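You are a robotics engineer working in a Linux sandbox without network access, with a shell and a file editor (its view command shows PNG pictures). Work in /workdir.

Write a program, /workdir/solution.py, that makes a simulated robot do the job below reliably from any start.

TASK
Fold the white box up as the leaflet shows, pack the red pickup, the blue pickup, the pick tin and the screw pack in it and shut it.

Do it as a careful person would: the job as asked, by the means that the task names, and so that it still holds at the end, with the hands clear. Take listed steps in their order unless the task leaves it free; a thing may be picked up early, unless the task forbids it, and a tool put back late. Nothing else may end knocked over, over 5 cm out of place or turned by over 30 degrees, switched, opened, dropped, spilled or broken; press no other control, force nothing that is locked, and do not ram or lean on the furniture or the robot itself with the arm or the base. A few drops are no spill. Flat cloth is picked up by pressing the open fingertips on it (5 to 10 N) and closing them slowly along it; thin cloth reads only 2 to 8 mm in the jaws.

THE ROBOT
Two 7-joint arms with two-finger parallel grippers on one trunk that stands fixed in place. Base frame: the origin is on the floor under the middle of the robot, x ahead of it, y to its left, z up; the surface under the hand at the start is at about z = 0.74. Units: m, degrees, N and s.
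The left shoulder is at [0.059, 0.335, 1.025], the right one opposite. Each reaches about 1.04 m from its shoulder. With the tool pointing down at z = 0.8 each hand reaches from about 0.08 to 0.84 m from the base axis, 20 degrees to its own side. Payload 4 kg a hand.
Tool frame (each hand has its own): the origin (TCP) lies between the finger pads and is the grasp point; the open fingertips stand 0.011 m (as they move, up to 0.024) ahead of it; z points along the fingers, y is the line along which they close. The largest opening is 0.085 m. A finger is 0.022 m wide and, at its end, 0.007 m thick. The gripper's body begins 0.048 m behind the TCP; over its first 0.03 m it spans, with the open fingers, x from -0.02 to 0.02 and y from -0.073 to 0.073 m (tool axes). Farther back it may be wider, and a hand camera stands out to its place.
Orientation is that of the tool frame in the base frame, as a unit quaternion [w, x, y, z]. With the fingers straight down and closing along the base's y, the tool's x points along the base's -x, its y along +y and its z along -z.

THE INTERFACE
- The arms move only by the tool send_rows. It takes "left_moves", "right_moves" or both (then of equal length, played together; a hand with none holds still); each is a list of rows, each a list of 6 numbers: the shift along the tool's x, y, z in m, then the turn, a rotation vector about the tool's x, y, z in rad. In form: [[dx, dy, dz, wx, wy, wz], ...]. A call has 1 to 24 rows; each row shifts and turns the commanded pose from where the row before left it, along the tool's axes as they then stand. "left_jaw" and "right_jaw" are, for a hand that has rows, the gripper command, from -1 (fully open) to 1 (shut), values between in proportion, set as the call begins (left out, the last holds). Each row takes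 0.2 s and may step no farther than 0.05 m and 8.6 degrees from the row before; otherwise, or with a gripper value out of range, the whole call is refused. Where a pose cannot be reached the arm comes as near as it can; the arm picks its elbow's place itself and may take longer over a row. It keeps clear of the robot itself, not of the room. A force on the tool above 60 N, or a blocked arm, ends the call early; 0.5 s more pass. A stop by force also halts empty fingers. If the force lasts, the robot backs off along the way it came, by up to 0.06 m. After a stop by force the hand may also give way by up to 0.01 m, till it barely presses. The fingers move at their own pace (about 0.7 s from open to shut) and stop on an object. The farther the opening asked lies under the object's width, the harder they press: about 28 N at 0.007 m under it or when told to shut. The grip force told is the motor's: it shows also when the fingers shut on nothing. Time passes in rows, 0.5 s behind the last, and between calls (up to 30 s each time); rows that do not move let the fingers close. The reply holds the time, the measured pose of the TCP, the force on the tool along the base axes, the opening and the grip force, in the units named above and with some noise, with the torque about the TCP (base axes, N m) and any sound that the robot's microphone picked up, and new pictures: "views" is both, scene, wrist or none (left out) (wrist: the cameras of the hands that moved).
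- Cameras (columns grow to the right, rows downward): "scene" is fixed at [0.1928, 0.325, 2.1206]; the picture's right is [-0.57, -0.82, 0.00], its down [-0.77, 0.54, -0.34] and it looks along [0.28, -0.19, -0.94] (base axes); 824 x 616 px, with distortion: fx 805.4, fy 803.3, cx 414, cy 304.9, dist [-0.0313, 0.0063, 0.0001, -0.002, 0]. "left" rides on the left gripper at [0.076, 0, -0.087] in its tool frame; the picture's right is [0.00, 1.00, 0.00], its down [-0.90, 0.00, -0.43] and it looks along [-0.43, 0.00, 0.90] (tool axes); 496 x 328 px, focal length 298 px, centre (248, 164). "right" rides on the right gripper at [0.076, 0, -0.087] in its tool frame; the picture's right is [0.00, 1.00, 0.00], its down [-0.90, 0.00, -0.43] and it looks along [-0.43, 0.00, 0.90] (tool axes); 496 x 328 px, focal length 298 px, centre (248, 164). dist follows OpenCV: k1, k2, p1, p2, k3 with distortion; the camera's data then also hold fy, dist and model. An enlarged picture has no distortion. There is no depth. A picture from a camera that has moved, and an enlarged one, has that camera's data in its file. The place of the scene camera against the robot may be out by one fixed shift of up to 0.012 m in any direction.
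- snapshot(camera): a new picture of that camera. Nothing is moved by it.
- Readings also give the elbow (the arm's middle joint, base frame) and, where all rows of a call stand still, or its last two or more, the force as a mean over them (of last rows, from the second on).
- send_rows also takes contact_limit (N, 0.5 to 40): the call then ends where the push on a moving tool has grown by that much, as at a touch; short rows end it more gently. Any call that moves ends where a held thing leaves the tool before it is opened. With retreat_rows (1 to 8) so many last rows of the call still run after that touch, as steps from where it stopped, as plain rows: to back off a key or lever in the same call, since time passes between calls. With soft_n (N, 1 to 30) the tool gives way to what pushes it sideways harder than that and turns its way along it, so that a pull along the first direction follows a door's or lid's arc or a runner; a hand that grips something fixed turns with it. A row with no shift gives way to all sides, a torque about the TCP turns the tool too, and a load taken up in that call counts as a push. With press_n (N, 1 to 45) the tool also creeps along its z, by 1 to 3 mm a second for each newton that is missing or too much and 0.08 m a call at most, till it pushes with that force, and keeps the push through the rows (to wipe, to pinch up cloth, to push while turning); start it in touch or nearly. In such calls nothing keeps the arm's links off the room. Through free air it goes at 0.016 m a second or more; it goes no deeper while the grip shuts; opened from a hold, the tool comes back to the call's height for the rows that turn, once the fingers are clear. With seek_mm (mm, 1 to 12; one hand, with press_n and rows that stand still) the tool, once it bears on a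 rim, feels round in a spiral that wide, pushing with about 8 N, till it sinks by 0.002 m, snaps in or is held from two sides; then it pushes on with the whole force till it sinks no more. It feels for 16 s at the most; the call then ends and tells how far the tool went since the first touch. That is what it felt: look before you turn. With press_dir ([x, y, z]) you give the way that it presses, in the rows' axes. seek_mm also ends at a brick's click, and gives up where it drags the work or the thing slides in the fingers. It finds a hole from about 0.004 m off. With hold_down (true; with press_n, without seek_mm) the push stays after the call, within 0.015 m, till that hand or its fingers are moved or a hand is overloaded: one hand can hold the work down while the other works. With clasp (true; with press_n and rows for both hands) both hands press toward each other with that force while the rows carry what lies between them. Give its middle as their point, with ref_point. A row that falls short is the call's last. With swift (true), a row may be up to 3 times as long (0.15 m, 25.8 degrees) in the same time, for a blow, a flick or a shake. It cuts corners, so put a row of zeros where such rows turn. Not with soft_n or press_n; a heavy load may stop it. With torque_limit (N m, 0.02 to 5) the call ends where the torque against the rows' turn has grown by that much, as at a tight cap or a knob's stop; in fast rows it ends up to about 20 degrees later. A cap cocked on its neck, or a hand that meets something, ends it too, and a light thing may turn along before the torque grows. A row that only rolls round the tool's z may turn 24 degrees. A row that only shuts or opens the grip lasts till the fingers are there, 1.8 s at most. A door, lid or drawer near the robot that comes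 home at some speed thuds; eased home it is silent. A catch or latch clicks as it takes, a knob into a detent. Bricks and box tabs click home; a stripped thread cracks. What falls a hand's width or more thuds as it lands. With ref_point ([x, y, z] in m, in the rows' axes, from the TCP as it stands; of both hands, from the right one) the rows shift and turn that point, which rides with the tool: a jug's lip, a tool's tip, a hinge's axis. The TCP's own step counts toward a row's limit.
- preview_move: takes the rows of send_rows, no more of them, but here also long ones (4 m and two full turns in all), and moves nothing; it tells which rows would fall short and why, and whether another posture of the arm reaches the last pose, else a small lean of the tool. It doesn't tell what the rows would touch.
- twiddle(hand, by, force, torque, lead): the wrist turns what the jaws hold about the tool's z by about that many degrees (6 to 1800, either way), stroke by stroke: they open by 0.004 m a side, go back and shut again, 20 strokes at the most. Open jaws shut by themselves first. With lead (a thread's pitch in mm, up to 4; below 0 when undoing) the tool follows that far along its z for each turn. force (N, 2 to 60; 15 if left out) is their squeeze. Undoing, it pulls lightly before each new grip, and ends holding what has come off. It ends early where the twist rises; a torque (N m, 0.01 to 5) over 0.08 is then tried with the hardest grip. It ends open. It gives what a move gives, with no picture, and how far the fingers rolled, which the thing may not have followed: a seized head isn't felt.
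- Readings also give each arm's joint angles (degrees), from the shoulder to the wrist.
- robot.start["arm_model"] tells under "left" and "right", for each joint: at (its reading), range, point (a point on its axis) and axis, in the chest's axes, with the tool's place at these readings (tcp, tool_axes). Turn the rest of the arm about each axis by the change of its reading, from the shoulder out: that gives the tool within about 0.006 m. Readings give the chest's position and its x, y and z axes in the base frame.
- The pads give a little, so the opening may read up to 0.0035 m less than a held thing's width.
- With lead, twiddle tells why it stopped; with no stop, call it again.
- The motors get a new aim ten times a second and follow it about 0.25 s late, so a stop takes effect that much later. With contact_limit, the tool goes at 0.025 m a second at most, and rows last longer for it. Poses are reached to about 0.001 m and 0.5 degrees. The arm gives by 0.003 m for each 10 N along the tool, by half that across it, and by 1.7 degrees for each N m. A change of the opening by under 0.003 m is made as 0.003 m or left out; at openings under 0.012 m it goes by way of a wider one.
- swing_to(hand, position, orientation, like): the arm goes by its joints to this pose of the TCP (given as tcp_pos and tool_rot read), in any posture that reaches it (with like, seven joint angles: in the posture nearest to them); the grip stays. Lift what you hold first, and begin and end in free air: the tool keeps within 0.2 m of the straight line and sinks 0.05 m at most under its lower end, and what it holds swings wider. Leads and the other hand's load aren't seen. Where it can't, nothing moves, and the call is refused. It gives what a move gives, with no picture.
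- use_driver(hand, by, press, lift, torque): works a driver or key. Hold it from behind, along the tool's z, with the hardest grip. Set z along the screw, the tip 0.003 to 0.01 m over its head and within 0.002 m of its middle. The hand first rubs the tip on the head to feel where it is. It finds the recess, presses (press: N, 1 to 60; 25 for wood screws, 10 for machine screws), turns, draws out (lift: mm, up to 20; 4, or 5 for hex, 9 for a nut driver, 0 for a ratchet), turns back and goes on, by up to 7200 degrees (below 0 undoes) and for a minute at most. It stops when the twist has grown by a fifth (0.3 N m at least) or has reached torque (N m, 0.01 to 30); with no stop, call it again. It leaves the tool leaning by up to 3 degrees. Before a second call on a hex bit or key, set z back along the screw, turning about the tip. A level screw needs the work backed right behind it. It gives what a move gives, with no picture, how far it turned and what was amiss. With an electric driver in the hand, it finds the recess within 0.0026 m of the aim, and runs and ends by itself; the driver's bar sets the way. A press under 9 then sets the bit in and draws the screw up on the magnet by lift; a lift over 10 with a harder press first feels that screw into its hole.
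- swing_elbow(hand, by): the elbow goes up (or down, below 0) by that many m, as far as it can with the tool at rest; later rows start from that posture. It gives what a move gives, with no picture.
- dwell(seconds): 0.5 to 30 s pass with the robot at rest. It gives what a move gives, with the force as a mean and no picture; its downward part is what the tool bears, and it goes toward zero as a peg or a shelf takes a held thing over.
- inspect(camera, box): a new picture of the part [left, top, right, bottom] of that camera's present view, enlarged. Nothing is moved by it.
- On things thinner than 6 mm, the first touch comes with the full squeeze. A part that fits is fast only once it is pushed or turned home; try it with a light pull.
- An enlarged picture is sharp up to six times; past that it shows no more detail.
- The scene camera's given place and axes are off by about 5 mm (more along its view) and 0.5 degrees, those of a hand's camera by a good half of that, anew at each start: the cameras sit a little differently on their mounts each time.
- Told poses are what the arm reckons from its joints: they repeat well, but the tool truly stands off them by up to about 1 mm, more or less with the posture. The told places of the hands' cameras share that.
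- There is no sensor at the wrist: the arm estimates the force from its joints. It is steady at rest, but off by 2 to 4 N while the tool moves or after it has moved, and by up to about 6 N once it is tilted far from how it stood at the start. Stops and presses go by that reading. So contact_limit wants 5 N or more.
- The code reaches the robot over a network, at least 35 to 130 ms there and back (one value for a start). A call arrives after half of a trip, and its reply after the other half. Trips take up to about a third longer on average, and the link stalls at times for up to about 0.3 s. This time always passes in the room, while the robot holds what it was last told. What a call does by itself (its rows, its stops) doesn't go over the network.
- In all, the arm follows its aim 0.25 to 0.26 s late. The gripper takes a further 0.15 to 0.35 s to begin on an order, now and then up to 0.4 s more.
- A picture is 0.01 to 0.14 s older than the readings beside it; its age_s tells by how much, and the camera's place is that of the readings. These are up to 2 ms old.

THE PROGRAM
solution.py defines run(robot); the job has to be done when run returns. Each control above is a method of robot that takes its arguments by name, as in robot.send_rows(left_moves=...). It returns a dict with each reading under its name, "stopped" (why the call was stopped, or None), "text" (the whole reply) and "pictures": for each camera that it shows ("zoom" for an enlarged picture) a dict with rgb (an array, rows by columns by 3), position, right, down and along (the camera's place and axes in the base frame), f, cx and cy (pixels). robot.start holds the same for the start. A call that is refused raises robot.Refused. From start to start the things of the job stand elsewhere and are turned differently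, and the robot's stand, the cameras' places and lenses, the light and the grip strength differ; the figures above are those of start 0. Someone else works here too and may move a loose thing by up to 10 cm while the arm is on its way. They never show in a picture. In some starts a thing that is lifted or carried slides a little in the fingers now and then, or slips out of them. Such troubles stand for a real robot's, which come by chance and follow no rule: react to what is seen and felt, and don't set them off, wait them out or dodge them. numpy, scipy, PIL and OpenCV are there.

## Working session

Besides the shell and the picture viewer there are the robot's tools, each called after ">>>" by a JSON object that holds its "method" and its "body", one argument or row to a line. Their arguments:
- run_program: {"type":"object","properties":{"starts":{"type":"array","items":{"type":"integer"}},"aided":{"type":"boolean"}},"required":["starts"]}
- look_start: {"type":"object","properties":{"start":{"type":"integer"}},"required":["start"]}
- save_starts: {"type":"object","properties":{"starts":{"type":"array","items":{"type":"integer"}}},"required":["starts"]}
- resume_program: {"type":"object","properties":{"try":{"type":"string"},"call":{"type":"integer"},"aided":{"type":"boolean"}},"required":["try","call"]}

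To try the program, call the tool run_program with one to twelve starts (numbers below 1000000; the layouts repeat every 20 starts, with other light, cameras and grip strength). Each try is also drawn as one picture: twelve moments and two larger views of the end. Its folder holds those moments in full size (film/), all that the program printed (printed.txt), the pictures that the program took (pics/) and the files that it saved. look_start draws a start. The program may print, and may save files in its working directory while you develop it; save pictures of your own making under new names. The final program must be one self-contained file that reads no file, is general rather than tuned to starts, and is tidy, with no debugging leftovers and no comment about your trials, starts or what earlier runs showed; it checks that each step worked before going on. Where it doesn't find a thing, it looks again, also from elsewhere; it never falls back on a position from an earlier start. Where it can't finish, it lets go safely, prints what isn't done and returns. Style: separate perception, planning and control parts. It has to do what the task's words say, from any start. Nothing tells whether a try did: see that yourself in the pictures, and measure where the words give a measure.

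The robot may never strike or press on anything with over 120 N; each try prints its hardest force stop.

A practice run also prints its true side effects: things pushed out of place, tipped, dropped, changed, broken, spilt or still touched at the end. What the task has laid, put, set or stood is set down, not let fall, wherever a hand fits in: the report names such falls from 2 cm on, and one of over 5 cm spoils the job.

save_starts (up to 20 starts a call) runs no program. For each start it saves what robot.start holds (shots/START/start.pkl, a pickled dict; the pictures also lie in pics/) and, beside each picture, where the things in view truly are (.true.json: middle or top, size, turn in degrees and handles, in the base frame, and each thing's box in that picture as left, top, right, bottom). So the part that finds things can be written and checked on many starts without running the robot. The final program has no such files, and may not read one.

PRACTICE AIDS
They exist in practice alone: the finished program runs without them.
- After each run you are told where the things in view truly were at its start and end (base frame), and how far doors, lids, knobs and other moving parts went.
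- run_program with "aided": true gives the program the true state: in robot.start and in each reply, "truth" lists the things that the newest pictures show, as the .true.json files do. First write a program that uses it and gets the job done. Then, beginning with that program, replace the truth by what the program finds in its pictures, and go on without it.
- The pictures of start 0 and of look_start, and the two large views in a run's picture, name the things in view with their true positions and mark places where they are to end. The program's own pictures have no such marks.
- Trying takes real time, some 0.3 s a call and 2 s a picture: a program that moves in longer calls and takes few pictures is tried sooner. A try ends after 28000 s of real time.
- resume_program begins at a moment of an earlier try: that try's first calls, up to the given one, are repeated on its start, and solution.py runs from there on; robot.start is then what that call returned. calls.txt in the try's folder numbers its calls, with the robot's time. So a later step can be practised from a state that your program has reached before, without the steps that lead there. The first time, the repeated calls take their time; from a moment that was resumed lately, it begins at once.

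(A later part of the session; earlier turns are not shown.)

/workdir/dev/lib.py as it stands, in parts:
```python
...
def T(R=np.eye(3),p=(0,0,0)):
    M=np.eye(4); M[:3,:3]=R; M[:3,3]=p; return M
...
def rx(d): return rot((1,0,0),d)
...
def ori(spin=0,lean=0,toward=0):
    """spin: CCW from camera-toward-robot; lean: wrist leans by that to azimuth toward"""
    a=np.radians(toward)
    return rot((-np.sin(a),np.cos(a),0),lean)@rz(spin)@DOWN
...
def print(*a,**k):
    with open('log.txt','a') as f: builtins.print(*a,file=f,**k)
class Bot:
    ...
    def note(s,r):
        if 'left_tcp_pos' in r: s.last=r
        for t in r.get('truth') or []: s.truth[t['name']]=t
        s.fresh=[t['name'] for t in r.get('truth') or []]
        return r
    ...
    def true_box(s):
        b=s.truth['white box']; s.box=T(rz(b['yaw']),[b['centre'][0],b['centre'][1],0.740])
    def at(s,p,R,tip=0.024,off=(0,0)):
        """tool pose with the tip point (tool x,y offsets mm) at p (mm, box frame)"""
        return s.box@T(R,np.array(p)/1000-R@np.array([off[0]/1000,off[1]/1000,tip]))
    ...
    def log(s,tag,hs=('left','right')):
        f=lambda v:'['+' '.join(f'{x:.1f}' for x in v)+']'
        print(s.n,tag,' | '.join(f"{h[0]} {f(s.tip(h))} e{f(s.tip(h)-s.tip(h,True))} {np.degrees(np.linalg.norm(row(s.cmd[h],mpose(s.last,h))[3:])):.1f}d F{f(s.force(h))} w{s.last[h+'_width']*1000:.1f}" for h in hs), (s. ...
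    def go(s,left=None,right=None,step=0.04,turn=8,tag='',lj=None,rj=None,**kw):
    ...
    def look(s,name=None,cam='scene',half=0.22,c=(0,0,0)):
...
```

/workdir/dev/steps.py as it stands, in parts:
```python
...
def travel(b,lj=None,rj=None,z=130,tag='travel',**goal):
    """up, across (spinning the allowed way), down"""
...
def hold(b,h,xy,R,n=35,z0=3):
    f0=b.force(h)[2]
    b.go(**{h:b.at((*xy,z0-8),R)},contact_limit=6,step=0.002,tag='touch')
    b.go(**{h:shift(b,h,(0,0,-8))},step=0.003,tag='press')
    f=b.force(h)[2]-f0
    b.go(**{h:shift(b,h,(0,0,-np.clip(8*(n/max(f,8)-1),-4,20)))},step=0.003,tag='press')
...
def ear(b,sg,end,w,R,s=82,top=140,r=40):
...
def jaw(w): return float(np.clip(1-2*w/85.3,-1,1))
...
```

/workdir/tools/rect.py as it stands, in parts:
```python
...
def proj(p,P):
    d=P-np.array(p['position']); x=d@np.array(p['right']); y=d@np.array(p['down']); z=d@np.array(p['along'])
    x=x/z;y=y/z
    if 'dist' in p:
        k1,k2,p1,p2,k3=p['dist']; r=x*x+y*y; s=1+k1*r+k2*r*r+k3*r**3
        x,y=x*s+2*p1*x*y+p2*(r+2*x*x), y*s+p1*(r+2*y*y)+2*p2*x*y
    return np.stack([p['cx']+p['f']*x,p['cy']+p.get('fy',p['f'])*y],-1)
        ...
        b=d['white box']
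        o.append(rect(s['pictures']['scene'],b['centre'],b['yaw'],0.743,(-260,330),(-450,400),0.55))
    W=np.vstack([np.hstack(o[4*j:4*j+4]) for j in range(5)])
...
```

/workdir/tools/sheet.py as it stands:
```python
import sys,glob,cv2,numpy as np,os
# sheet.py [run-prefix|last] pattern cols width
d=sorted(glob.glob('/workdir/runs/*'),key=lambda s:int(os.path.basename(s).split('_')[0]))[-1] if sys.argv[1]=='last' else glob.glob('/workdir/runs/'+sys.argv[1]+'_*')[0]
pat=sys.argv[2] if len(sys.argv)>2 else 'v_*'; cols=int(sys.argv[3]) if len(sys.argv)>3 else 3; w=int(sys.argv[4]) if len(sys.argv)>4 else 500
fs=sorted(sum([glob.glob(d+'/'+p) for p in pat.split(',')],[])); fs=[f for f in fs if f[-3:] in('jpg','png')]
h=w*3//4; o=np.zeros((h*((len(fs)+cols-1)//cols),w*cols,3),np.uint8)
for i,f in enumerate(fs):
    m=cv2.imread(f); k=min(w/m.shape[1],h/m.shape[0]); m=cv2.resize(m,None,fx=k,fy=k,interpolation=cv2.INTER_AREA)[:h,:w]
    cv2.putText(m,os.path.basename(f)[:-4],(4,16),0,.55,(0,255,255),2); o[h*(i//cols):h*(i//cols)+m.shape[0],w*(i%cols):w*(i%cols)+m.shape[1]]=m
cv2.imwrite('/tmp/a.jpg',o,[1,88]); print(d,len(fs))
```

>>> {"method": "resume_program", "body": {
  "try": "027_start2",
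  "call": 116,
  "aided": true
}}

```text
start 2: the program ran to its end; ended at 339 s after 44 calls; force stops 0; side effects: none; picture: runs/028_start2/film.png
truly, at the start (base frame, m): white box middle [0.504, 0.146, 0.741], turned -2.0 degrees; red pickup middle [0.416, -0.113, 0.75], turned 70.0 degrees; white box inside top [0.504, 0.147, 0.743], turned -2.0 degrees; blue pickup middle [0.518, -0.115, 0.75], turned 83.0 degrees; pick tin middle [0.604, -0.086, 0.749], turned -160.0 degrees; screw pack middle [0.676, -0.196, 0.749], turned 71.0 degrees; cream dome knob middle [0.51, -0.275, 0.749], turned 90.0 degrees; white box back wall middle [0.508, 0.246, 0.741], turned to -0.0 degrees (shut 90.0, open 0.0); control pot middle [0.489, -0.341, 0.756], turned -82.0 degrees; cream dome knob middle [0.58, -0.275, 0.749], turned 90.0 degrees; white box left back ear middle [0.397, 0.25, 0.741], turned to 0.0 degrees (shut 90.0, open 0.0); control pot middle [0.559, -0.338, 0.756], turned -102.0 degrees; white box lid middle [0.512, 0.342, 0.741], turned to 0.0 degrees (shut 90.0, open 0.0); white box left lid wing middle [0.412, 0.349, 0.741], turned to 0.0 degrees (shut 90.0, open 0.0); white box left side middle [0.393, 0.15, 0.741], turned to 0.0 degrees (shut 90.0, open 0.0); white box right back ear middle [0.618, 0.241, 0.741], turned to 0.0 degrees (shut 90.0, open 0.0)
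truly, at the end (base frame, m): white box middle [0.513, 0.147, 0.742], turned -3.0 degrees; red pickup middle [0.416, -0.113, 0.75], turned 70.0 degrees; white box inside top [0.513, 0.149, 0.743], turned -3.0 degrees; blue pickup middle [0.519, -0.118, 0.75], turned 83.0 degrees; pick tin middle [0.604, -0.086, 0.749], turned -160.0 degrees; white box lid flap middle [0.525, 0.411, 0.761], turned to 101.3 degrees (shut 90.0, open 0.0); white box lid middle [0.522, 0.343, 0.741], turned to 0.0 degrees (shut 90.0, open 0.0); white box right lid wing middle [0.603, 0.343, 0.76], turned to 91.8 degrees (shut 90.0, open 0.0); white box left lid wing middle [0.443, 0.35, 0.76], turned to 97.9 degrees (shut 90.0, open 0.0); white box wall top middle [0.51, 0.074, 0.79], turned to 79.5 degrees (shut 90.0, open 0.0); white box right side middle [0.6, 0.143, 0.766], turned to 88.8 degrees (shut 90.0, open 0.0); white box left side middle [0.426, 0.151, 0.766], turned to 88.8 degrees (shut 90.0, open 0.0); white box inner wall middle [0.51, 0.077, 0.767], turned to 99.5 degrees (shut 90.0, open 0.0); white box front wall middle [0.51, 0.07, 0.766], turned to 89.5 degrees (shut 90.0, open 0.0); white box right back ear middle [0.605, 0.243, 0.765], turned to -1.1 degrees (shut 90.0, open 0.0); white box back wall middle [0.518, 0.248, 0.742], turned to -0.0 degrees (shut 90.0, open 0.0)
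truly, parts that move: white box back wall turns from 90 (shut) to 0 (open) degrees: -0 at the start, -0.1 to -0 on the way, -0 at the end; white box left back ear turns from 90 (shut) to 0 (open) degrees: 0 at the start, -0.7 to 0 on the way, -0.7 at the end; white box lid turns from 90 (shut) to 0 (open) degrees: 0 at the start, 0 to 0.1 on the way, 0 at the end; white box left lid wing turns from 90 (shut) to 0 (open) degrees: 0 at the start, 0 to 167.3 on the way, 97.9 at the end; white box left side turns from 90 (shut) to 0 (open) degrees: 0 at the start, 0 to 88.8 on the way, 88.8 at the end; white box right back ear turns from 90 (shut) to 0 (open) degrees: 0 at the start, -1.1 to 0 on the way, -1.1 at the end; white box right side turns from 90 (shut) to 0 (open) degrees: 88.8 at the start, 88.8 to 88.8 on the way, 88.8 at the end; white box wall top turns from 90 (shut) to 0 (open) degrees: 79.5 at the start, 79.5 to 79.5 on the way, 79.5 at the end
```

```bash
cd /workdir; ./pr '^[0-9C]' 170 | grep -v -E 'press|travel|fold1[345]5'; tail -3 runs/028*/printed.txt;  python3 tools/sheet.py last 'v_*' 1 600
```

```text
1 up r [19.3 209.8 27.2] e[-6.4 -2.0 -27.5] 1.7d F[0.0 1.8 -1.1]  l.lid wing=98 r.lid wing=0 lid flap=0 lid=0
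2 away r [0.1 40.0 150.3] e[0.1 -0.0 0.3] 0.3d F[-1.4 0.4 0.6]  l.lid wing=98 lid flap=0 lid=0
6 table l [138.7 209.7 -0.8] e[0.2 -0.3 0.0] 0.4d F[0.2 0.9 1.1] STOP8 l.lid wing=98 r.lid wi
7 touch r [-18.4 200.7 10.3] e[1.6 0.7 0.1] 0.4d F[-0.6 0.4 1.0] STOP8 eft lid wing=98 r.lid wi
10 load l [129.8 209.4 4.5] e[11.3 -0.6 5.3] 1.8d F[16.9 0.8 -1.5] | r [-16.4 204.6 9.8] e[-4.4 4.6 27.6] 1.2d F[-13.4 -11.9 31.6]  l.lid wing=98 r.lid w
11 lift l [119.5 209.3 27.3] e[10.7 -0.7 9.0] 1.7d F[13.9 1.7 6.3]  l.lid wing=98 r.lid wing=44 lid flap=0 lid=0
12 rel l [136.2 209.4 0.9] e[0.4 -0.6 -0.3] 0.4d F[0.3 0.1 0.5] | r [-16.3 204.7 9.9] e[3.7 4.7 27.7] 1.5d F[-5.7 -7.4 28.4]  l.lid wing=98 r.lid wing=20
13 fold l [116.5 209.1 19.7] e[1.7 -0.9 -0.1] 0.4d F[3.7 1.6 -1.4]  l.lid wing=98 r.lid wing=51 lid flap=0 lid=0
14 fold l [79.3 208.9 30.2] e[2.8 -1.1 3.3] 0.5d F[3.9 -1.2 4.1]  l.lid wing=98 r.lid wing=113 lid flap=0 lid=0
CLEAR fold165 [3. 2.]
18 fold165 l [64.4 208.9 13.9] e[0.5 -1.1 3.2] 0.4d F[1.2 1.4 6.3]  l.lid wing=98 r.lid wing=156 lid flap=0 lid=0
19 held l [64.2 208.9 13.2] e[0.3 -1.1 2.5] 0.4d F[1.1 1.5 5.8]  l.lid wing=98 r.lid wing=157 lid flap=0 lid=0
CLEAR rel [ 5. 11. 17. 25. 32. 41. 50. 48. 48. 48. 48.]
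20 rel l [111.4 209.9 69.7] e[-0.1 -0.1 -0.3] 0.3d F[2.0 -0.1 3.1]  l.lid wing=98 r.lid wing=92 lid flap=0 lid=0
21 up r [-19.3 201.0 27.3] e[0.7 1.0 0.1] 0.2d F[-1.1 -0.1 -1.5]  l.lid wing=98 r.lid wing=92 lid flap=0 lid=0
22 away r [0.2 38.6 149.5] e[0.2 -1.4 -0.5] 0.3d F[-1.0 -0.1 -0.8]  r.lid wing=92 lid flap=0 lid=0
25 table l [-0.4 322.9 -0.8] e[-0.4 -0.9 0.0] 0.3d F[0.2 1.2 1.9] STOP8 l.lid wing=98 r.lid w
26 touch r [0.4 159.5 10.2] e[0.4 -0.5 -0.0] 0.2d F[-1.2 -0.7 -0.1] STOP8 eft lid wing=98 r.lid
29 load l [-0.5 319.5 2.1] e[-0.5 15.7 2.9] 1.9d F[0.1 21.9 2.2] | r [4.4 166.3 9.7] e[4.4 -1.7 27.5] 0.9d F[-8.2 -17.6 34.1]  l.lid wing=98 r.lid wing=9
30 lift l [-0.7 311.7 24.2] e[-0.7 12.9 6.6] 1.5d F[-1.0 17.8 9.8]  l.lid wing=98 r.lid wing=92 lid flap=38 lid=0
31 rel l [-1.5 324.9 1.3] e[-1.5 -0.6 0.1] 0.3d F[1.6 -0.3 0.8] | r [4.5 166.3 9.9] e[4.5 6.3 27.7] 2.0d F[-3.9 -1.5 28.1]  l.lid wing=98 r.lid wing=92 l
32 fold l [-0.7 305.8 22.4] e[-0.7 5.3 2.3] 0.6d F[-1.4 5.6 2.0]  l.lid wing=98 r.lid wing=92 lid flap=51 lid=0
33 fold l [-0.5 264.3 27.5] e[-0.5 1.5 0.6] 0.4d F[0.9 3.1 1.6]  l.lid wing=98 r.lid wing=92 lid flap=123 lid=0
37 fold165 l [-0.5 249.7 11.8] e[-0.5 -0.5 1.1] 0.3d F[0.8 2.1 3.9]  l.lid wing=98 r.lid wing=92 lid flap=162 lid=0
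38 fold175 l [-0.7 248.0 6.7] e[-0.7 -1.0 1.1] 0.3d F[0.3 0.9 6.1]  l.lid wing=98 r.lid wing=92 lid flap=172 lid=0
39 held l [-0.7 248.0 6.7] e[-0.7 -1.0 1.1] 0.3d F[0.2 1.0 6.1]  l.lid wing=98 r.lid wing=92 lid flap=172 lid=0
40 rel l [0.2 297.5 69.6] e[0.2 -0.3 -0.4] 0.3d F[1.2 -0.0 2.3]  l.lid wing=98 r.lid wing=92 lid flap=101 lid=0
41 up r [-0.2 159.2 27.1] e[-0.2 -0.8 -0.1] 0.2d F[0.4 -0.6 0.8]  l.lid wing=98 r.lid wing=92 lid flap=101 lid=0
42 away r [1.0 39.7 150.7] e[1.0 -0.3 0.7] 0.3d F[0.3 -0.3 -0.6]  l.lid wing=98 r.lid wing=92 lid flap=101 lid=0
/workdir/runs/028_start2 1
```

```bash
cd /workdir
cat > dev/e2.py <<'E'
def about(b,M,y,z,deg):
    P=b.box@T(p=(0,y/1000,z/1000)); return P@T(rx(deg))@np.linalg.inv(P)@M
def run(robot):
    b=Bot(robot); b.watch=['left back ear','right back ear','back wall','lid']
    b.true_box()
    travel(b,rj=jaw(40),right=b.at((0,-73,15),ori(0)))
    b.go(right=[b.cmd['right']]*4,rj=1,tag='grip')
    b.look(); b.true_box()
    for sg in (-1,1): ear(b,sg,1,'left',ori(180,20,120),s=89,top=150)
    G=b.at((-81,205,12),ori(90,45,90))
    travel(b,z=110,left=G@T(p=(0,0,-0.05)),lj=jaw(35))
    b.go(left=[G]*5,tag='in'); b.go(left=[G]*5,lj=1,tag='grip')
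    b.look(c=(0,100,50))
    for a in (30,60,80,92):
        b.go(left=[about(b,G,76.6,1.5,x) for x in np.linspace(a-(30 if a<70 else 20 if a==80 else 12),a,7)[1:]],step=0.015,tag=f'a{a}')
    b.note(robot.dwell(seconds=5)); b.n+=1
    b.look('a',c=(0,50,80))
    b.go(left=[about(b,G,76.6,1.5,x) for x in np.linspace(92,55,8)],step=0.02,tag='back')
    b.go(left=[b.cmd['left']]*4,lj=jaw(35),tag='open')
    b.go(left=b.cmd['left']@T(p=(0,0,-0.06)),tag='out')
    b.look('b',c=(0,50,80))
E
./mk dev/steps.py dev/e2.py; tail -1 runs/028_start2/calls.txt
```

```text
160 338.9 s inspect
```

>>> {"method": "resume_program", "body": {
  "try": "028_start2",
  "call": 160,
  "aided": true
}}

```text
start 2: the program crashed; ended at 383 s after 13 calls; force stops 0; side effects: order box front is still touched; order box inner is still touched; picture: runs/029_start2/film.png
truly, at the start (base frame, m): white box middle [0.504, 0.146, 0.741], turned -2.0 degrees; red pickup middle [0.416, -0.113, 0.75], turned 70.0 degrees; white box inside top [0.504, 0.147, 0.743], turned -2.0 degrees; blue pickup middle [0.518, -0.115, 0.75], turned 83.0 degrees; pick tin middle [0.604, -0.086, 0.749], turned -160.0 degrees; screw pack middle [0.676, -0.196, 0.749], turned 71.0 degrees; cream dome knob middle [0.51, -0.275, 0.749], turned 90.0 degrees; white box back wall middle [0.508, 0.246, 0.741], turned to -0.0 degrees (shut 90.0, open 0.0); control pot middle [0.489, -0.341, 0.756], turned -82.0 degrees; cream dome knob middle [0.58, -0.275, 0.749], turned 90.0 degrees; white box left back ear middle [0.397, 0.25, 0.741], turned to 0.0 degrees (shut 90.0, open 0.0); control pot middle [0.559, -0.338, 0.756], turned -102.0 degrees; white box lid middle [0.512, 0.342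, 0.741], turned to 0.0 degrees (shut 90.0, open 0.0); white box left lid wing middle [0.412, 0.349, 0.741], turned to 0.0 degrees (shut 90.0, open 0.0); white box left side middle [0.393, 0.15, 0.741], turned to 0.0 degrees (shut 90.0, open 0.0); white box right back ear middle [0.618, 0.241, 0.741], turned to 0.0 degrees (shut 90.0, open 0.0)
truly, at the end (base frame, m): white box middle [0.513, 0.148, 0.742], turned -3.0 degrees; red pickup middle [0.416, -0.113, 0.75], turned 70.0 degrees; white box inside top [0.513, 0.15, 0.743], turned -3.0 degrees; blue pickup middle [0.519, -0.118, 0.75], turned 83.0 degrees; pick tin middle [0.604, -0.086, 0.749], turned -160.0 degrees; screw pack middle [0.676, -0.196, 0.749], turned 71.0 degrees; white box inner wall middle [0.51, 0.078, 0.767], turned to 100.9 degrees (shut 90.0, open 0.0); white box wall top middle [0.51, 0.075, 0.79], turned to 79.6 degrees (shut 90.0, open 0.0); white box front wall middle [0.51, 0.071, 0.766], turned to 89.6 degrees (shut 90.0, open 0.0); white box left front ear middle [0.452, 0.077, 0.766], turned to 89.6 degrees (shut 90.0, open 0.0); white box left side middle [0.426, 0.152, 0.766], turned to 88.8 degrees (shut 90.0, open 0.0); white box right side middle [0.6, 0.144, 0.766], turned to 88.8 degrees (shut 90.0, open 0.0); white box left lid wing middle [0.443, 0.351, 0.76], turned to 97.8 degrees (shut 90.0, open 0.0); white box lid flap middle [0.526, 0.411, 0.761], turned to 101.3 degrees (shut 90.0, open 0.0); white box lid middle [0.522, 0.344, 0.742], turned to 0.0 degrees (shut 90.0, open 0.0); white box right back ear middle [0.577, 0.22, 0.766], turned to 86.1 degrees (shut 90.0, open 0.0)
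truly, parts that move: white box back wall turns from 90 (shut) to 0 (open) degrees: -0 at the start, -0.1 to -0 on the way, -0 at the end; white box left back ear turns from 90 (shut) to 0 (open) degrees: 0 at the start, -0.7 to 144.7 on the way, 84.1 at the end; white box lid turns from 90 (shut) to 0 (open) degrees: 0 at the start, 0 to 0.1 on the way, 0 at the end; white box left lid wing turns from 90 (shut) to 0 (open) degrees: 0 at the start, 0 to 97.9 on the way, 97.8 at the end; white box left side turns from 90 (shut) to 0 (open) degrees: 0 at the start, 0 to 88.8 on the way, 88.8 at the end; white box right back ear turns from 90 (shut) to 0 (open) degrees: 0 at the start, -1.1 to 148.4 on the way, 86.1 at the end; white box right lid wing turns from 90 (shut) to 0 (open) degrees: 0.1 at the start, 0.1 to 157 on the way, 91.8 at the end; white box lid flap turns from 90 (shut) to 0 (open) degrees: 0.1 at the start, 0.1 to 172 on the way, 101.3 at the end
Traceback (most recent call last):
  File "solution.py", line 229, in run
    travel(b,z=110,left=G@T(p=(0,0,-0.05)),lj=jaw(35))
    ~~~~~~^^^^^^^^^^^^^^^^^^^^^^^^^^^^^^^^^^^^^^^^^^^^
  File "solution.py", line 143, in travel
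    return b.go(**W,lj=lj,rj=rj,tag=tag)
           ~~~~^^^^^^^^^^^^^^^^^^^^^^^^^
  File "solution.py", line 104, in go
    if re.search('passed its limit|blocked',r['stopped'] or ''): raise RuntimeError(r['stopped'])
                                                                 ^^^^^^^^^^^^^^^^^^^^^^^^^^^^^^^^
RuntimeError: stopped in row 14 (left hand): the arm was blocked (upper arm on something outside); the commanded pose is now the measured one
```

```bash
cd /workdir; ./pr '^[0-9CL]' 170 | grep -v -E 'press|fold1[345]5'; tail -3 runs/029*/printed.txt;  python3 tools/sheet.py last 'v_*' 2 600
```

```text
1 travel r [1.0 -71.7 15.0] e[1.0 1.3 0.0] 0.4d F[-0.7 0.2 1.3] w40.0  l.back ear=-1 back wall=-0 lid=0
2 grip r [0.7 -72.0 14.6] e[0.7 1.0 -0.4] 0.4d F[-0.4 -0.0 0.3] w9.6  l.back ear=-1 back wall=-0 lid=0
5 travel l [-107.9 111.2 28.6] e[0.5 -0.3 0.4] 0.3d F[-3.3 0.1 2.5]  l.back ear=-1 back wall=-0 lid=0
6 ear l [-52.8 46.4 29.9] e[-0.2 -0.5 0.8] 0.3d F[0.7 -0.3 1.7]  l.back ear=145 r.back ear=-1 back wall=-0 lid=0
7 held l [-52.6 46.2 29.8] e[-0.1 -0.7 0.7] 0.3d F[1.2 -0.3 1.7]  l.back ear=145 r.back ear=-1 back wall=-0 lid=0
8 rel l [-56.4 102.7 69.5] e[0.2 -0.1 0.4] 0.3d F[-0.2 0.8 0.8]  l.back ear=84 r.back ear=-1 back wall=0 lid=0
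9 travel l [113.1 110.4 29.1] e[0.6 -0.7 1.1] 0.3d F[0.8 0.0 1.2]  l.back ear=84 r.back ear=-1 back wall=-0 lid=0
10 ear l [54.6 44.4 30.1] e[0.1 -1.3 1.1] 0.2d F[1.1 1.0 0.5]  l.back ear=84 r.back ear=148 back wall=0 lid=0
11 held l [54.6 44.9 29.9] e[0.1 -0.8 0.9] 0.3d F[1.1 0.8 0.1]  l.back ear=84 r.back ear=148 back wall=-0 lid=0
12 rel l [57.5 103.2 70.1] e[0.2 -1.0 1.1] 0.3d F[0.6 1.2 0.6]  l.back ear=84 r.back ear=86 back wall=-0 lid=0
13 travel l [-50.5 202.6 120.6] e[-4.5 -3.2 10.6] 9.7d F[-0.6 -0.5 1.8] w34.8 stopped in row 14 (l.hand): the arm was blocked (upper arm on somet l.back ear=84 righ
    if re.search('passed its limit|blocked',r['stopped'] or ''): raise RuntimeError(r['stopped'])
                                                                 ^^^^^^^^^^^^^^^^^^^^^^^^^^^^^^^^
RuntimeError: stopped in row 14 (left hand): the arm was blocked (upper arm on something outside); the commanded pose is now the measured oneTraceback (most recent call last):
  File "/workdir/tools/sheet.py", line 10, in <module>
    cv2.imwrite('/tmp/a.jpg',o,[1,88]); print(d,len(fs))
    ~~~~~~~~~~~^^^^^^^^^^^^^^^^^^^^^^^
cv2.error: OpenCV(4.12.0) /io/opencv/modules/imgcodecs/src/loadsave.cpp:1146: error: (-215:Assertion failed) !_img.empty() in function 'imwrite'
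```

View /tmp/a.jpg

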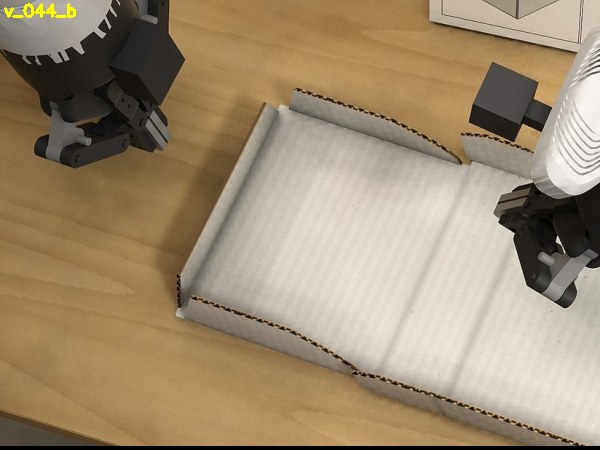

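```bash
cd /workdir; ls runs/029_start2/film; python3 - <<'E'
import cv2
m=cv2.imread('/workdir/runs/029_start2/film.png'); print(m.shape)
h=m.shape[0]; cv2.imwrite('/tmp/a.jpg',cv2.resize(m[h*9//16:],None,fx=.8,fy=.8,interpolation=cv2.INTER_AREA))
E
```

```text
00_242s.png
01_258s.png
02_272s.png
03_272s.png
04_288s.png
05_303s.png
06_319s.png
07_337s.png
08_346s.png
09_346s.png
10_366s.png
11_383s.png
(1000, 1280, 3)
```

View /tmp/a.jpg

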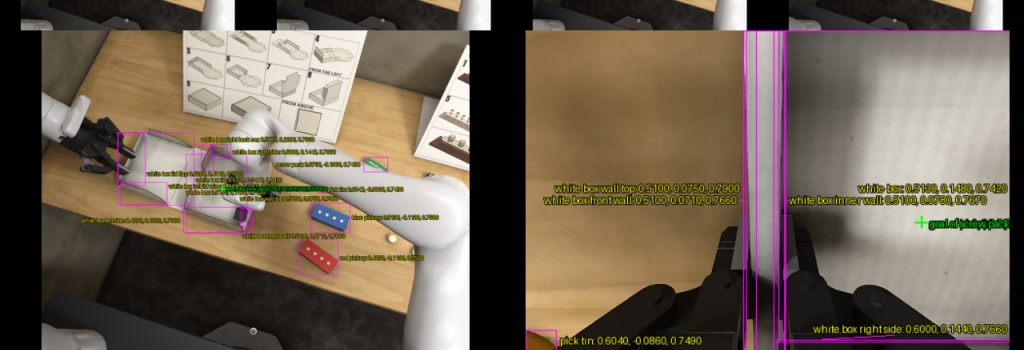

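```bash
cd /workdir; python3 tools/sheet.py last 'film/11*,film/10*' 2 700
```

```text
/workdir/runs/029_start2 2
```

View /tmp/a.jpg

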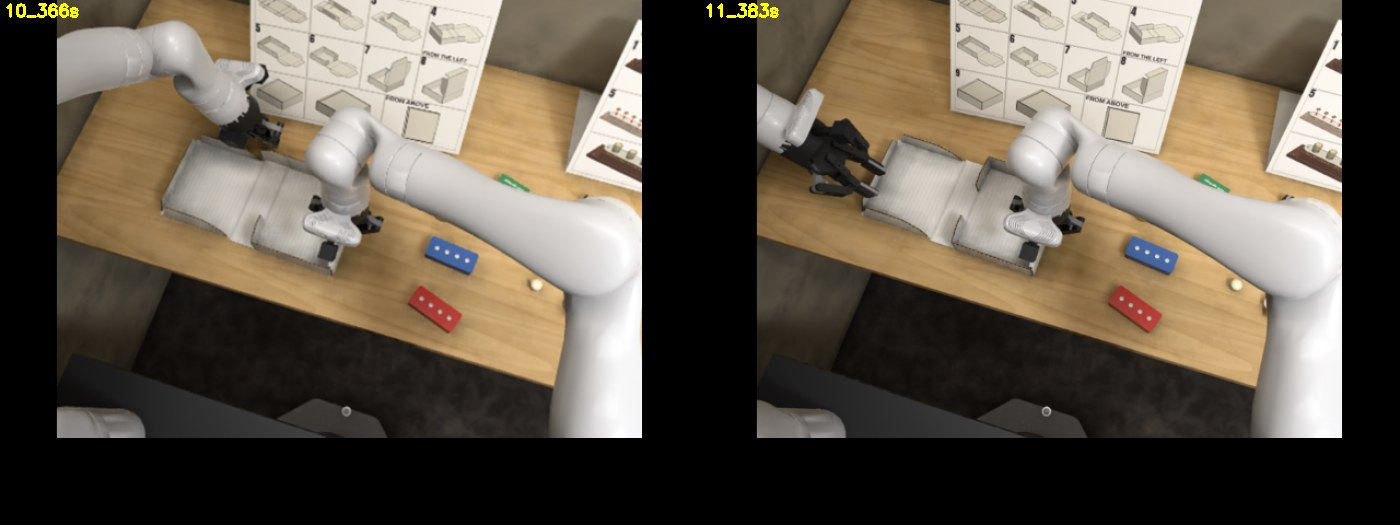

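```bash
cd /workdir; cat tools/rect.py; python3 - <<'E'
import sys; sys.path.insert(0,'tools')
import pickle,cv2,numpy as np,json
from rect import proj
ims=[]
for k in range(20):
    s=pickle.load(open(f'shots/{k}/start.pkl','rb')); p=s['pictures']['scene']
    xs=np.arange(1.0,0.15,-0.004); ys=np.arange(0.95,-0.35,-0.004)
    X,Y=np.meshgrid(xs,ys,indexing='ij'); P=np.stack([X,Y,X*0+.74],-1).reshape(-1,3)
    uv=np.array(proj(p,P)); uv=uv if uv.shape[1]==2 else uv.T
    m=cv2.remap(p['rgb'][...,::-1].copy(),uv[:,0].reshape(X.shape).astype('f4'),uv[:,1].reshape(X.shape).astype('f4'),1)
    for y in (0.8,0.6,0.4,0.2,0): cv2.line(m,(int((0.95-y)/.004),0),(int((0.95-y)/.004),8),(0,255,255),1)
    cv2.line(m,(int((0.95-.7)/.004),0),(int((0.95-.7)/.004),300),(0,255,0),1)
    cv2.putText(m,str(k),(3,25),0,.6,(0,255,255),2); ims.append(m)
cv2.imwrite('/tmp/a.jpg',np.vstack([np.hstack(ims[i:i+5]) for i in range(0,20,5)]))
E
```

```text
import json,pickle,numpy as np,cv2
def proj(p,P):
    d=P-np.array(p['position']); x=d@np.array(p['right']); y=d@np.array(p['down']); z=d@np.array(p['along'])
    x=x/z;y=y/z
    if 'dist' in p:
        k1,k2,p1,p2,k3=p['dist']; r=x*x+y*y; s=1+k1*r+k2*r*r+k3*r**3
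        x,y=x*s+2*p1*x*y+p2*(r+2*x*x), y*s+p1*(r+2*y*y)+2*p2*x*y
    return np.stack([p['cx']+p['f']*x,p['cy']+p.get('fy',p['f'])*y],-1)
def rect(p,c,yaw,z,xr,yr,s):
    a=np.radians(yaw)
    Y,X=np.meshgrid(np.arange(yr[1],yr[0],-1/s),np.arange(xr[1],xr[0],-1/s))
    P=np.stack([c[0]+(X*np.cos(a)-Y*np.sin(a))/1000,c[1]+(X*np.sin(a)+Y*np.cos(a))/1000,z+0*X],-1)
    m=proj(p,P).astype(np.float32)-0.5
    return cv2.remap(p['rgb'],m[...,0],m[...,1],cv2.INTER_CUBIC)
if __name__=='__main__':
    o=[]
    for i in range(20):
        s=pickle.load(open(f'shots/{i}/start.pkl','rb'))
        d={t['name']:t for t in json.load(open(f'shots/{i}/pics/000_scene.true.json'))['things']}
        b=d['white box']
        o.append(rect(s['pictures']['scene'],b['centre'],b['yaw'],0.743,(-260,330),(-450,400),0.55))
    W=np.vstack([np.hstack(o[4*j:4*j+4]) for j in range(5)])
    cv2.imwrite('/tmp/a.jpg',W[...,::-1])
```

View /tmp/a.jpg

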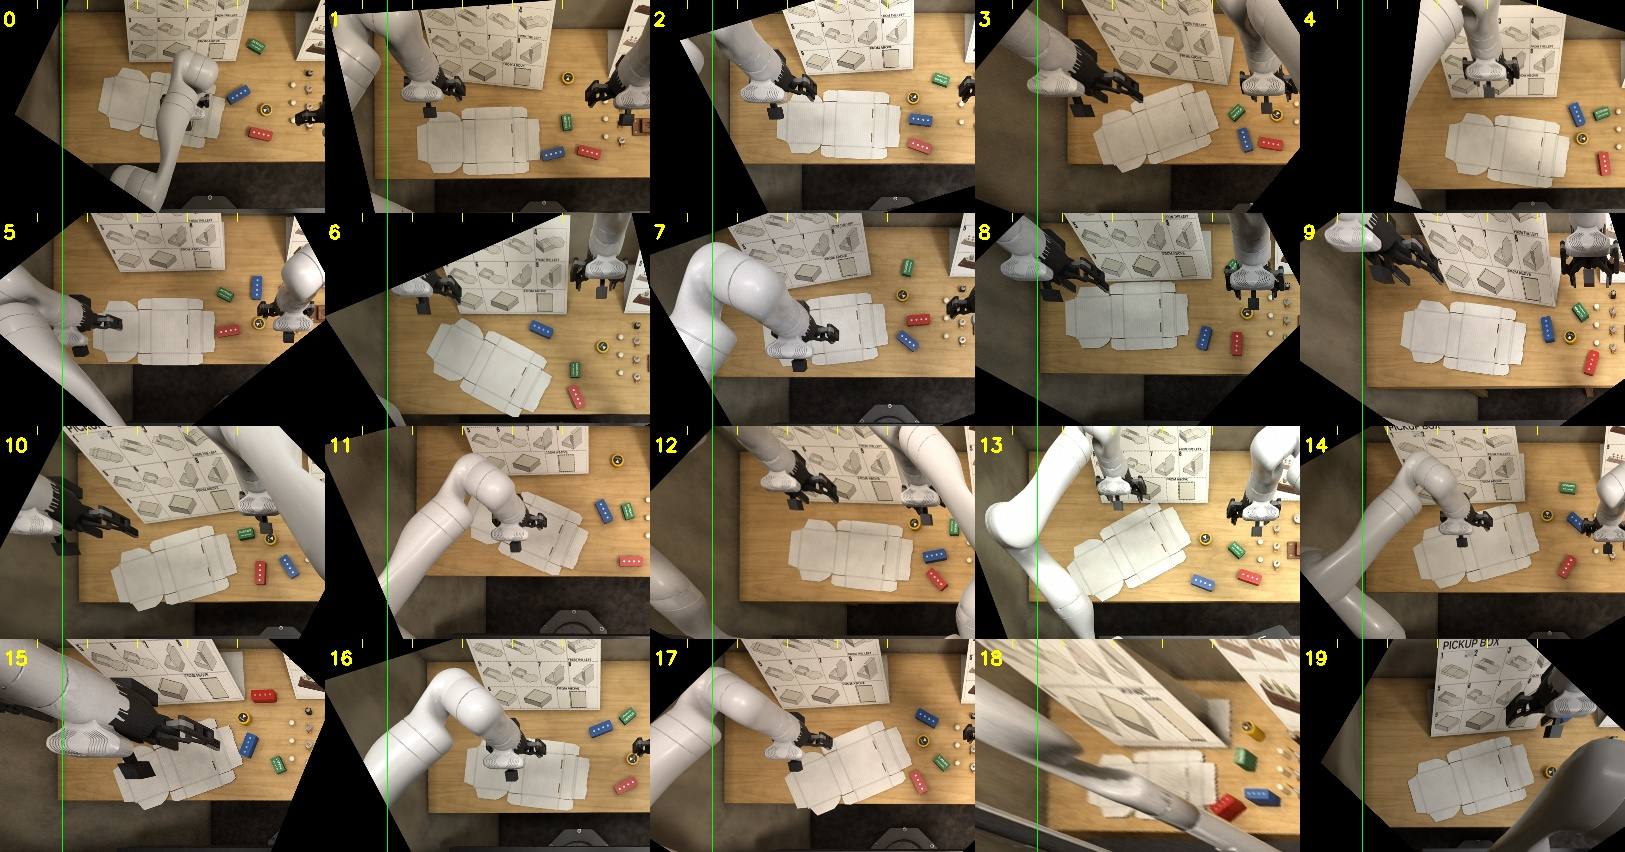

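```bash
cd /workdir
python3 - <<'E'
s=open('/workdir/dev/lib.py').read()
s=s.replace("""w{s.last[h+'_width']*1000:.1f}" for h in hs)""","""w{s.last[h+'_width']*1000:.1f}"+(f" E{s.last['left_elbow'][1]:.2f}" if h=='left' else '') for h in hs)""")
open('/workdir/dev/lib.py','w').write(s)
E
cat >> dev/steps.py <<'E'
def about(b,M,y,z,deg):
    P=b.box@T(p=(0,y/1000,z/1000)); return P@T(rx(deg))@np.linalg.inv(P)@M
def elbow(b,h='left',by=0.5):
    e=b.last[h+'_elbow']; r=b.note(b.r.swing_elbow(hand=h,by=by)); b.n+=1; print(b.n,'elbow',e,r[h+'_elbow'],r[h+'_joint angles'],r['stopped'])
E
cat > dev/e2.py <<'E'
def run(robot):
    b=Bot(robot); b.watch=['left back ear','back wall','lid']
    b.look(); b.true_box()
    elbow(b)
    G=b.at((-81,205,12),ori(90,30,90))
    travel(b,z=110,left=G@T(p=(0,0,-0.05)),lj=jaw(35))
    elbow(b)
    b.go(right=[b.cmd['right']]*4,rj=jaw(40),tag='open')
    RO=ori(-90,50,-90)
    b.go(right=b.at((0,-73,90),ori(0)),tag='up')
    travel(b,z=90,rj=1,right=b.at((20,30,20),RO))
    hold(b,'right',(20,30),RO,25)
    b.go(left=[G]*5,tag='in'); b.go(left=[G]*5,lj=1,tag='grip')
    b.look(c=(0,100,50))
    for a in (30,60,80,92):
        b.go(left=[about(b,G,76.6,1.5,x) for x in np.linspace(a-(30 if a<70 else 20 if a==80 else 12),a,7)[1:]],step=0.015,tag=f'a{a}')
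    b.note(robot.dwell(seconds=5)); b.n+=1
    b.look('a',c=(0,50,80))
    b.go(left=[about(b,G,76.6,1.5,x) for x in np.linspace(92,55,8)],step=0.02,tag='back')
    b.go(left=[b.cmd['left']]*4,lj=jaw(35),tag='open')
    b.go(left=b.cmd['left']@T(p=(0,0,-0.06)),tag='out')
    b.look('b',c=(0,50,80))
E
./mk dev/steps.py dev/e2.py
```

```text
(no output)
```

>>> {"method": "resume_program", "body": {
  "try": "029_start2",
  "call": 172,
  "aided": true
}}

```text
start 2: the program crashed; ended at 380 s after 3 calls; force stops 0; side effects: order box front is still touched; order box inner is still touched; picture: runs/030_start2/film.png
truly, at the start (base frame, m): white box middle [0.504, 0.146, 0.741], turned -2.0 degrees; red pickup middle [0.416, -0.113, 0.75], turned 70.0 degrees; white box inside top [0.504, 0.147, 0.743], turned -2.0 degrees; blue pickup middle [0.518, -0.115, 0.75], turned 83.0 degrees; pick tin middle [0.604, -0.086, 0.749], turned -160.0 degrees; screw pack middle [0.676, -0.196, 0.749], turned 71.0 degrees; cream dome knob middle [0.51, -0.275, 0.749], turned 90.0 degrees; white box back wall middle [0.508, 0.246, 0.741], turned to -0.0 degrees (shut 90.0, open 0.0); control pot middle [0.489, -0.341, 0.756], turned -82.0 degrees; cream dome knob middle [0.58, -0.275, 0.749], turned 90.0 degrees; white box left back ear middle [0.397, 0.25, 0.741], turned to 0.0 degrees (shut 90.0, open 0.0); control pot middle [0.559, -0.338, 0.756], turned -102.0 degrees; white box lid middle [0.512, 0.342, 0.741], turned to 0.0 degrees (shut 90.0, open 0.0); white box left lid wing middle [0.412, 0.349, 0.741], turned to 0.0 degrees (shut 90.0, open 0.0); white box left side middle [0.393, 0.15, 0.741], turned to 0.0 degrees (shut 90.0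, open 0.0); white box right back ear middle [0.618, 0.241, 0.741], turned to 0.0 degrees (shut 90.0, open 0.0)
truly, at the end (base frame, m): white box middle [0.514, 0.149, 0.742], turned -3.0 degrees; red pickup middle [0.416, -0.113, 0.75], turned 70.0 degrees; white box inside top [0.514, 0.15, 0.743], turned -3.0 degrees; blue pickup middle [0.519, -0.118, 0.75], turned 83.0 degrees; pick tin middle [0.604, -0.086, 0.749], turned -160.0 degrees; screw pack middle [0.676, -0.196, 0.749], turned 71.0 degrees; white box inner wall middle [0.51, 0.079, 0.767], turned to 100.9 degrees (shut 90.0, open 0.0); white box wall top middle [0.51, 0.075, 0.79], turned to 79.6 degrees (shut 90.0, open 0.0); white box front wall middle [0.51, 0.072, 0.766], turned to 89.6 degrees (shut 90.0, open 0.0); white box right back ear middle [0.577, 0.221, 0.766], turned to 86.2 degrees (shut 90.0, open 0.0); white box back wall middle [0.518, 0.249, 0.742], turned to -0.0 degrees (shut 90.0, open 0.0); white box left side middle [0.427, 0.153, 0.766], turned to 88.8 degrees (shut 90.0, open 0.0); white box right side middle [0.601, 0.145, 0.766], turned to 88.8 degrees (shut 90.0, open 0.0); white box right lid wing middle [0.604, 0.344, 0.76], turned to 91.8 degrees (shut 90.0, open 0.0); white box lid middle [0.523, 0.345, 0.742], turned to 0.0 degrees (shut 90.0, open 0.0); white box left back ear middle [0.457, 0.227, 0.766], turned to 84.1 degrees (shut 90.0, open 0.0)
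truly, parts that move: white box back wall turns from 90 (shut) to 0 (open) degrees: -0 at the start, -0 to -0 on the way, -0 at the end; white box left back ear turns from 90 (shut) to 0 (open) degrees: 0 at the start, -0.7 to 144.7 on the way, 84.1 at the end; white box lid turns from 90 (shut) to 0 (open) degrees: 0 at the start, 0 to 0 on the way, 0 at the end; white box left lid wing turns from 90 (shut) to 0 (open) degrees: 0 at the start, 0 to 97.9 on the way, 97.8 at the end; white box left side turns from 90 (shut) to 0 (open) degrees: 0 at the start, 0 to 88.8 on the way, 88.8 at the end; white box right back ear turns from 90 (shut) to 0 (open) degrees: 0 at the start, -1.1 to 148.4 on the way, 86.2 at the end; white box lid flap turns from 90 (shut) to 0 (open) degrees: 101.3 at the start, 101.3 to 101.3 on the way, 101.3 at the end; white box right lid wing turns from 90 (shut) to 0 (open) degrees: 91.8 at the start, 91.8 to 91.8 on the way, 91.8 at the end
Traceback (most recent call last):
  File "solution.py", line 226, in run
    elbow(b)
    ~~~~~^^^
  File "solution.py", line 222, in elbow
    e=b.last[h+'_elbow']; r=b.note(b.r.swing_elbow(hand=h,by=by)); b.n+=1; print(b.n,'elbow',e,r[h+'_elbow'],r[h+'_joint angles'],r['stopped'])
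                                   ~~~~~~~~~~~~~~~^^^^^^^^^^^^^^
Refused: 0.5 is not a number from -0.4 to 0.4
```

```bash
cd /workdir; ./pr '^[0-9CL]' 190 | grep -v -E 'press|fold1[345]5';  python3 tools/sheet.py last 'v_*' 2 600
```

```text
Traceback (most recent call last):
  File "/workdir/tools/sheet.py", line 10, in <module>
    cv2.imwrite('/tmp/a.jpg',o,[1,88]); print(d,len(fs))
    ~~~~~~~~~~~^^^^^^^^^^^^^^^^^^^^^^^
cv2.error: OpenCV(4.12.0) /io/opencv/modules/imgcodecs/src/loadsave.cpp:1146: error: (-215:Assertion failed) !_img.empty() in function 'imwrite'
```

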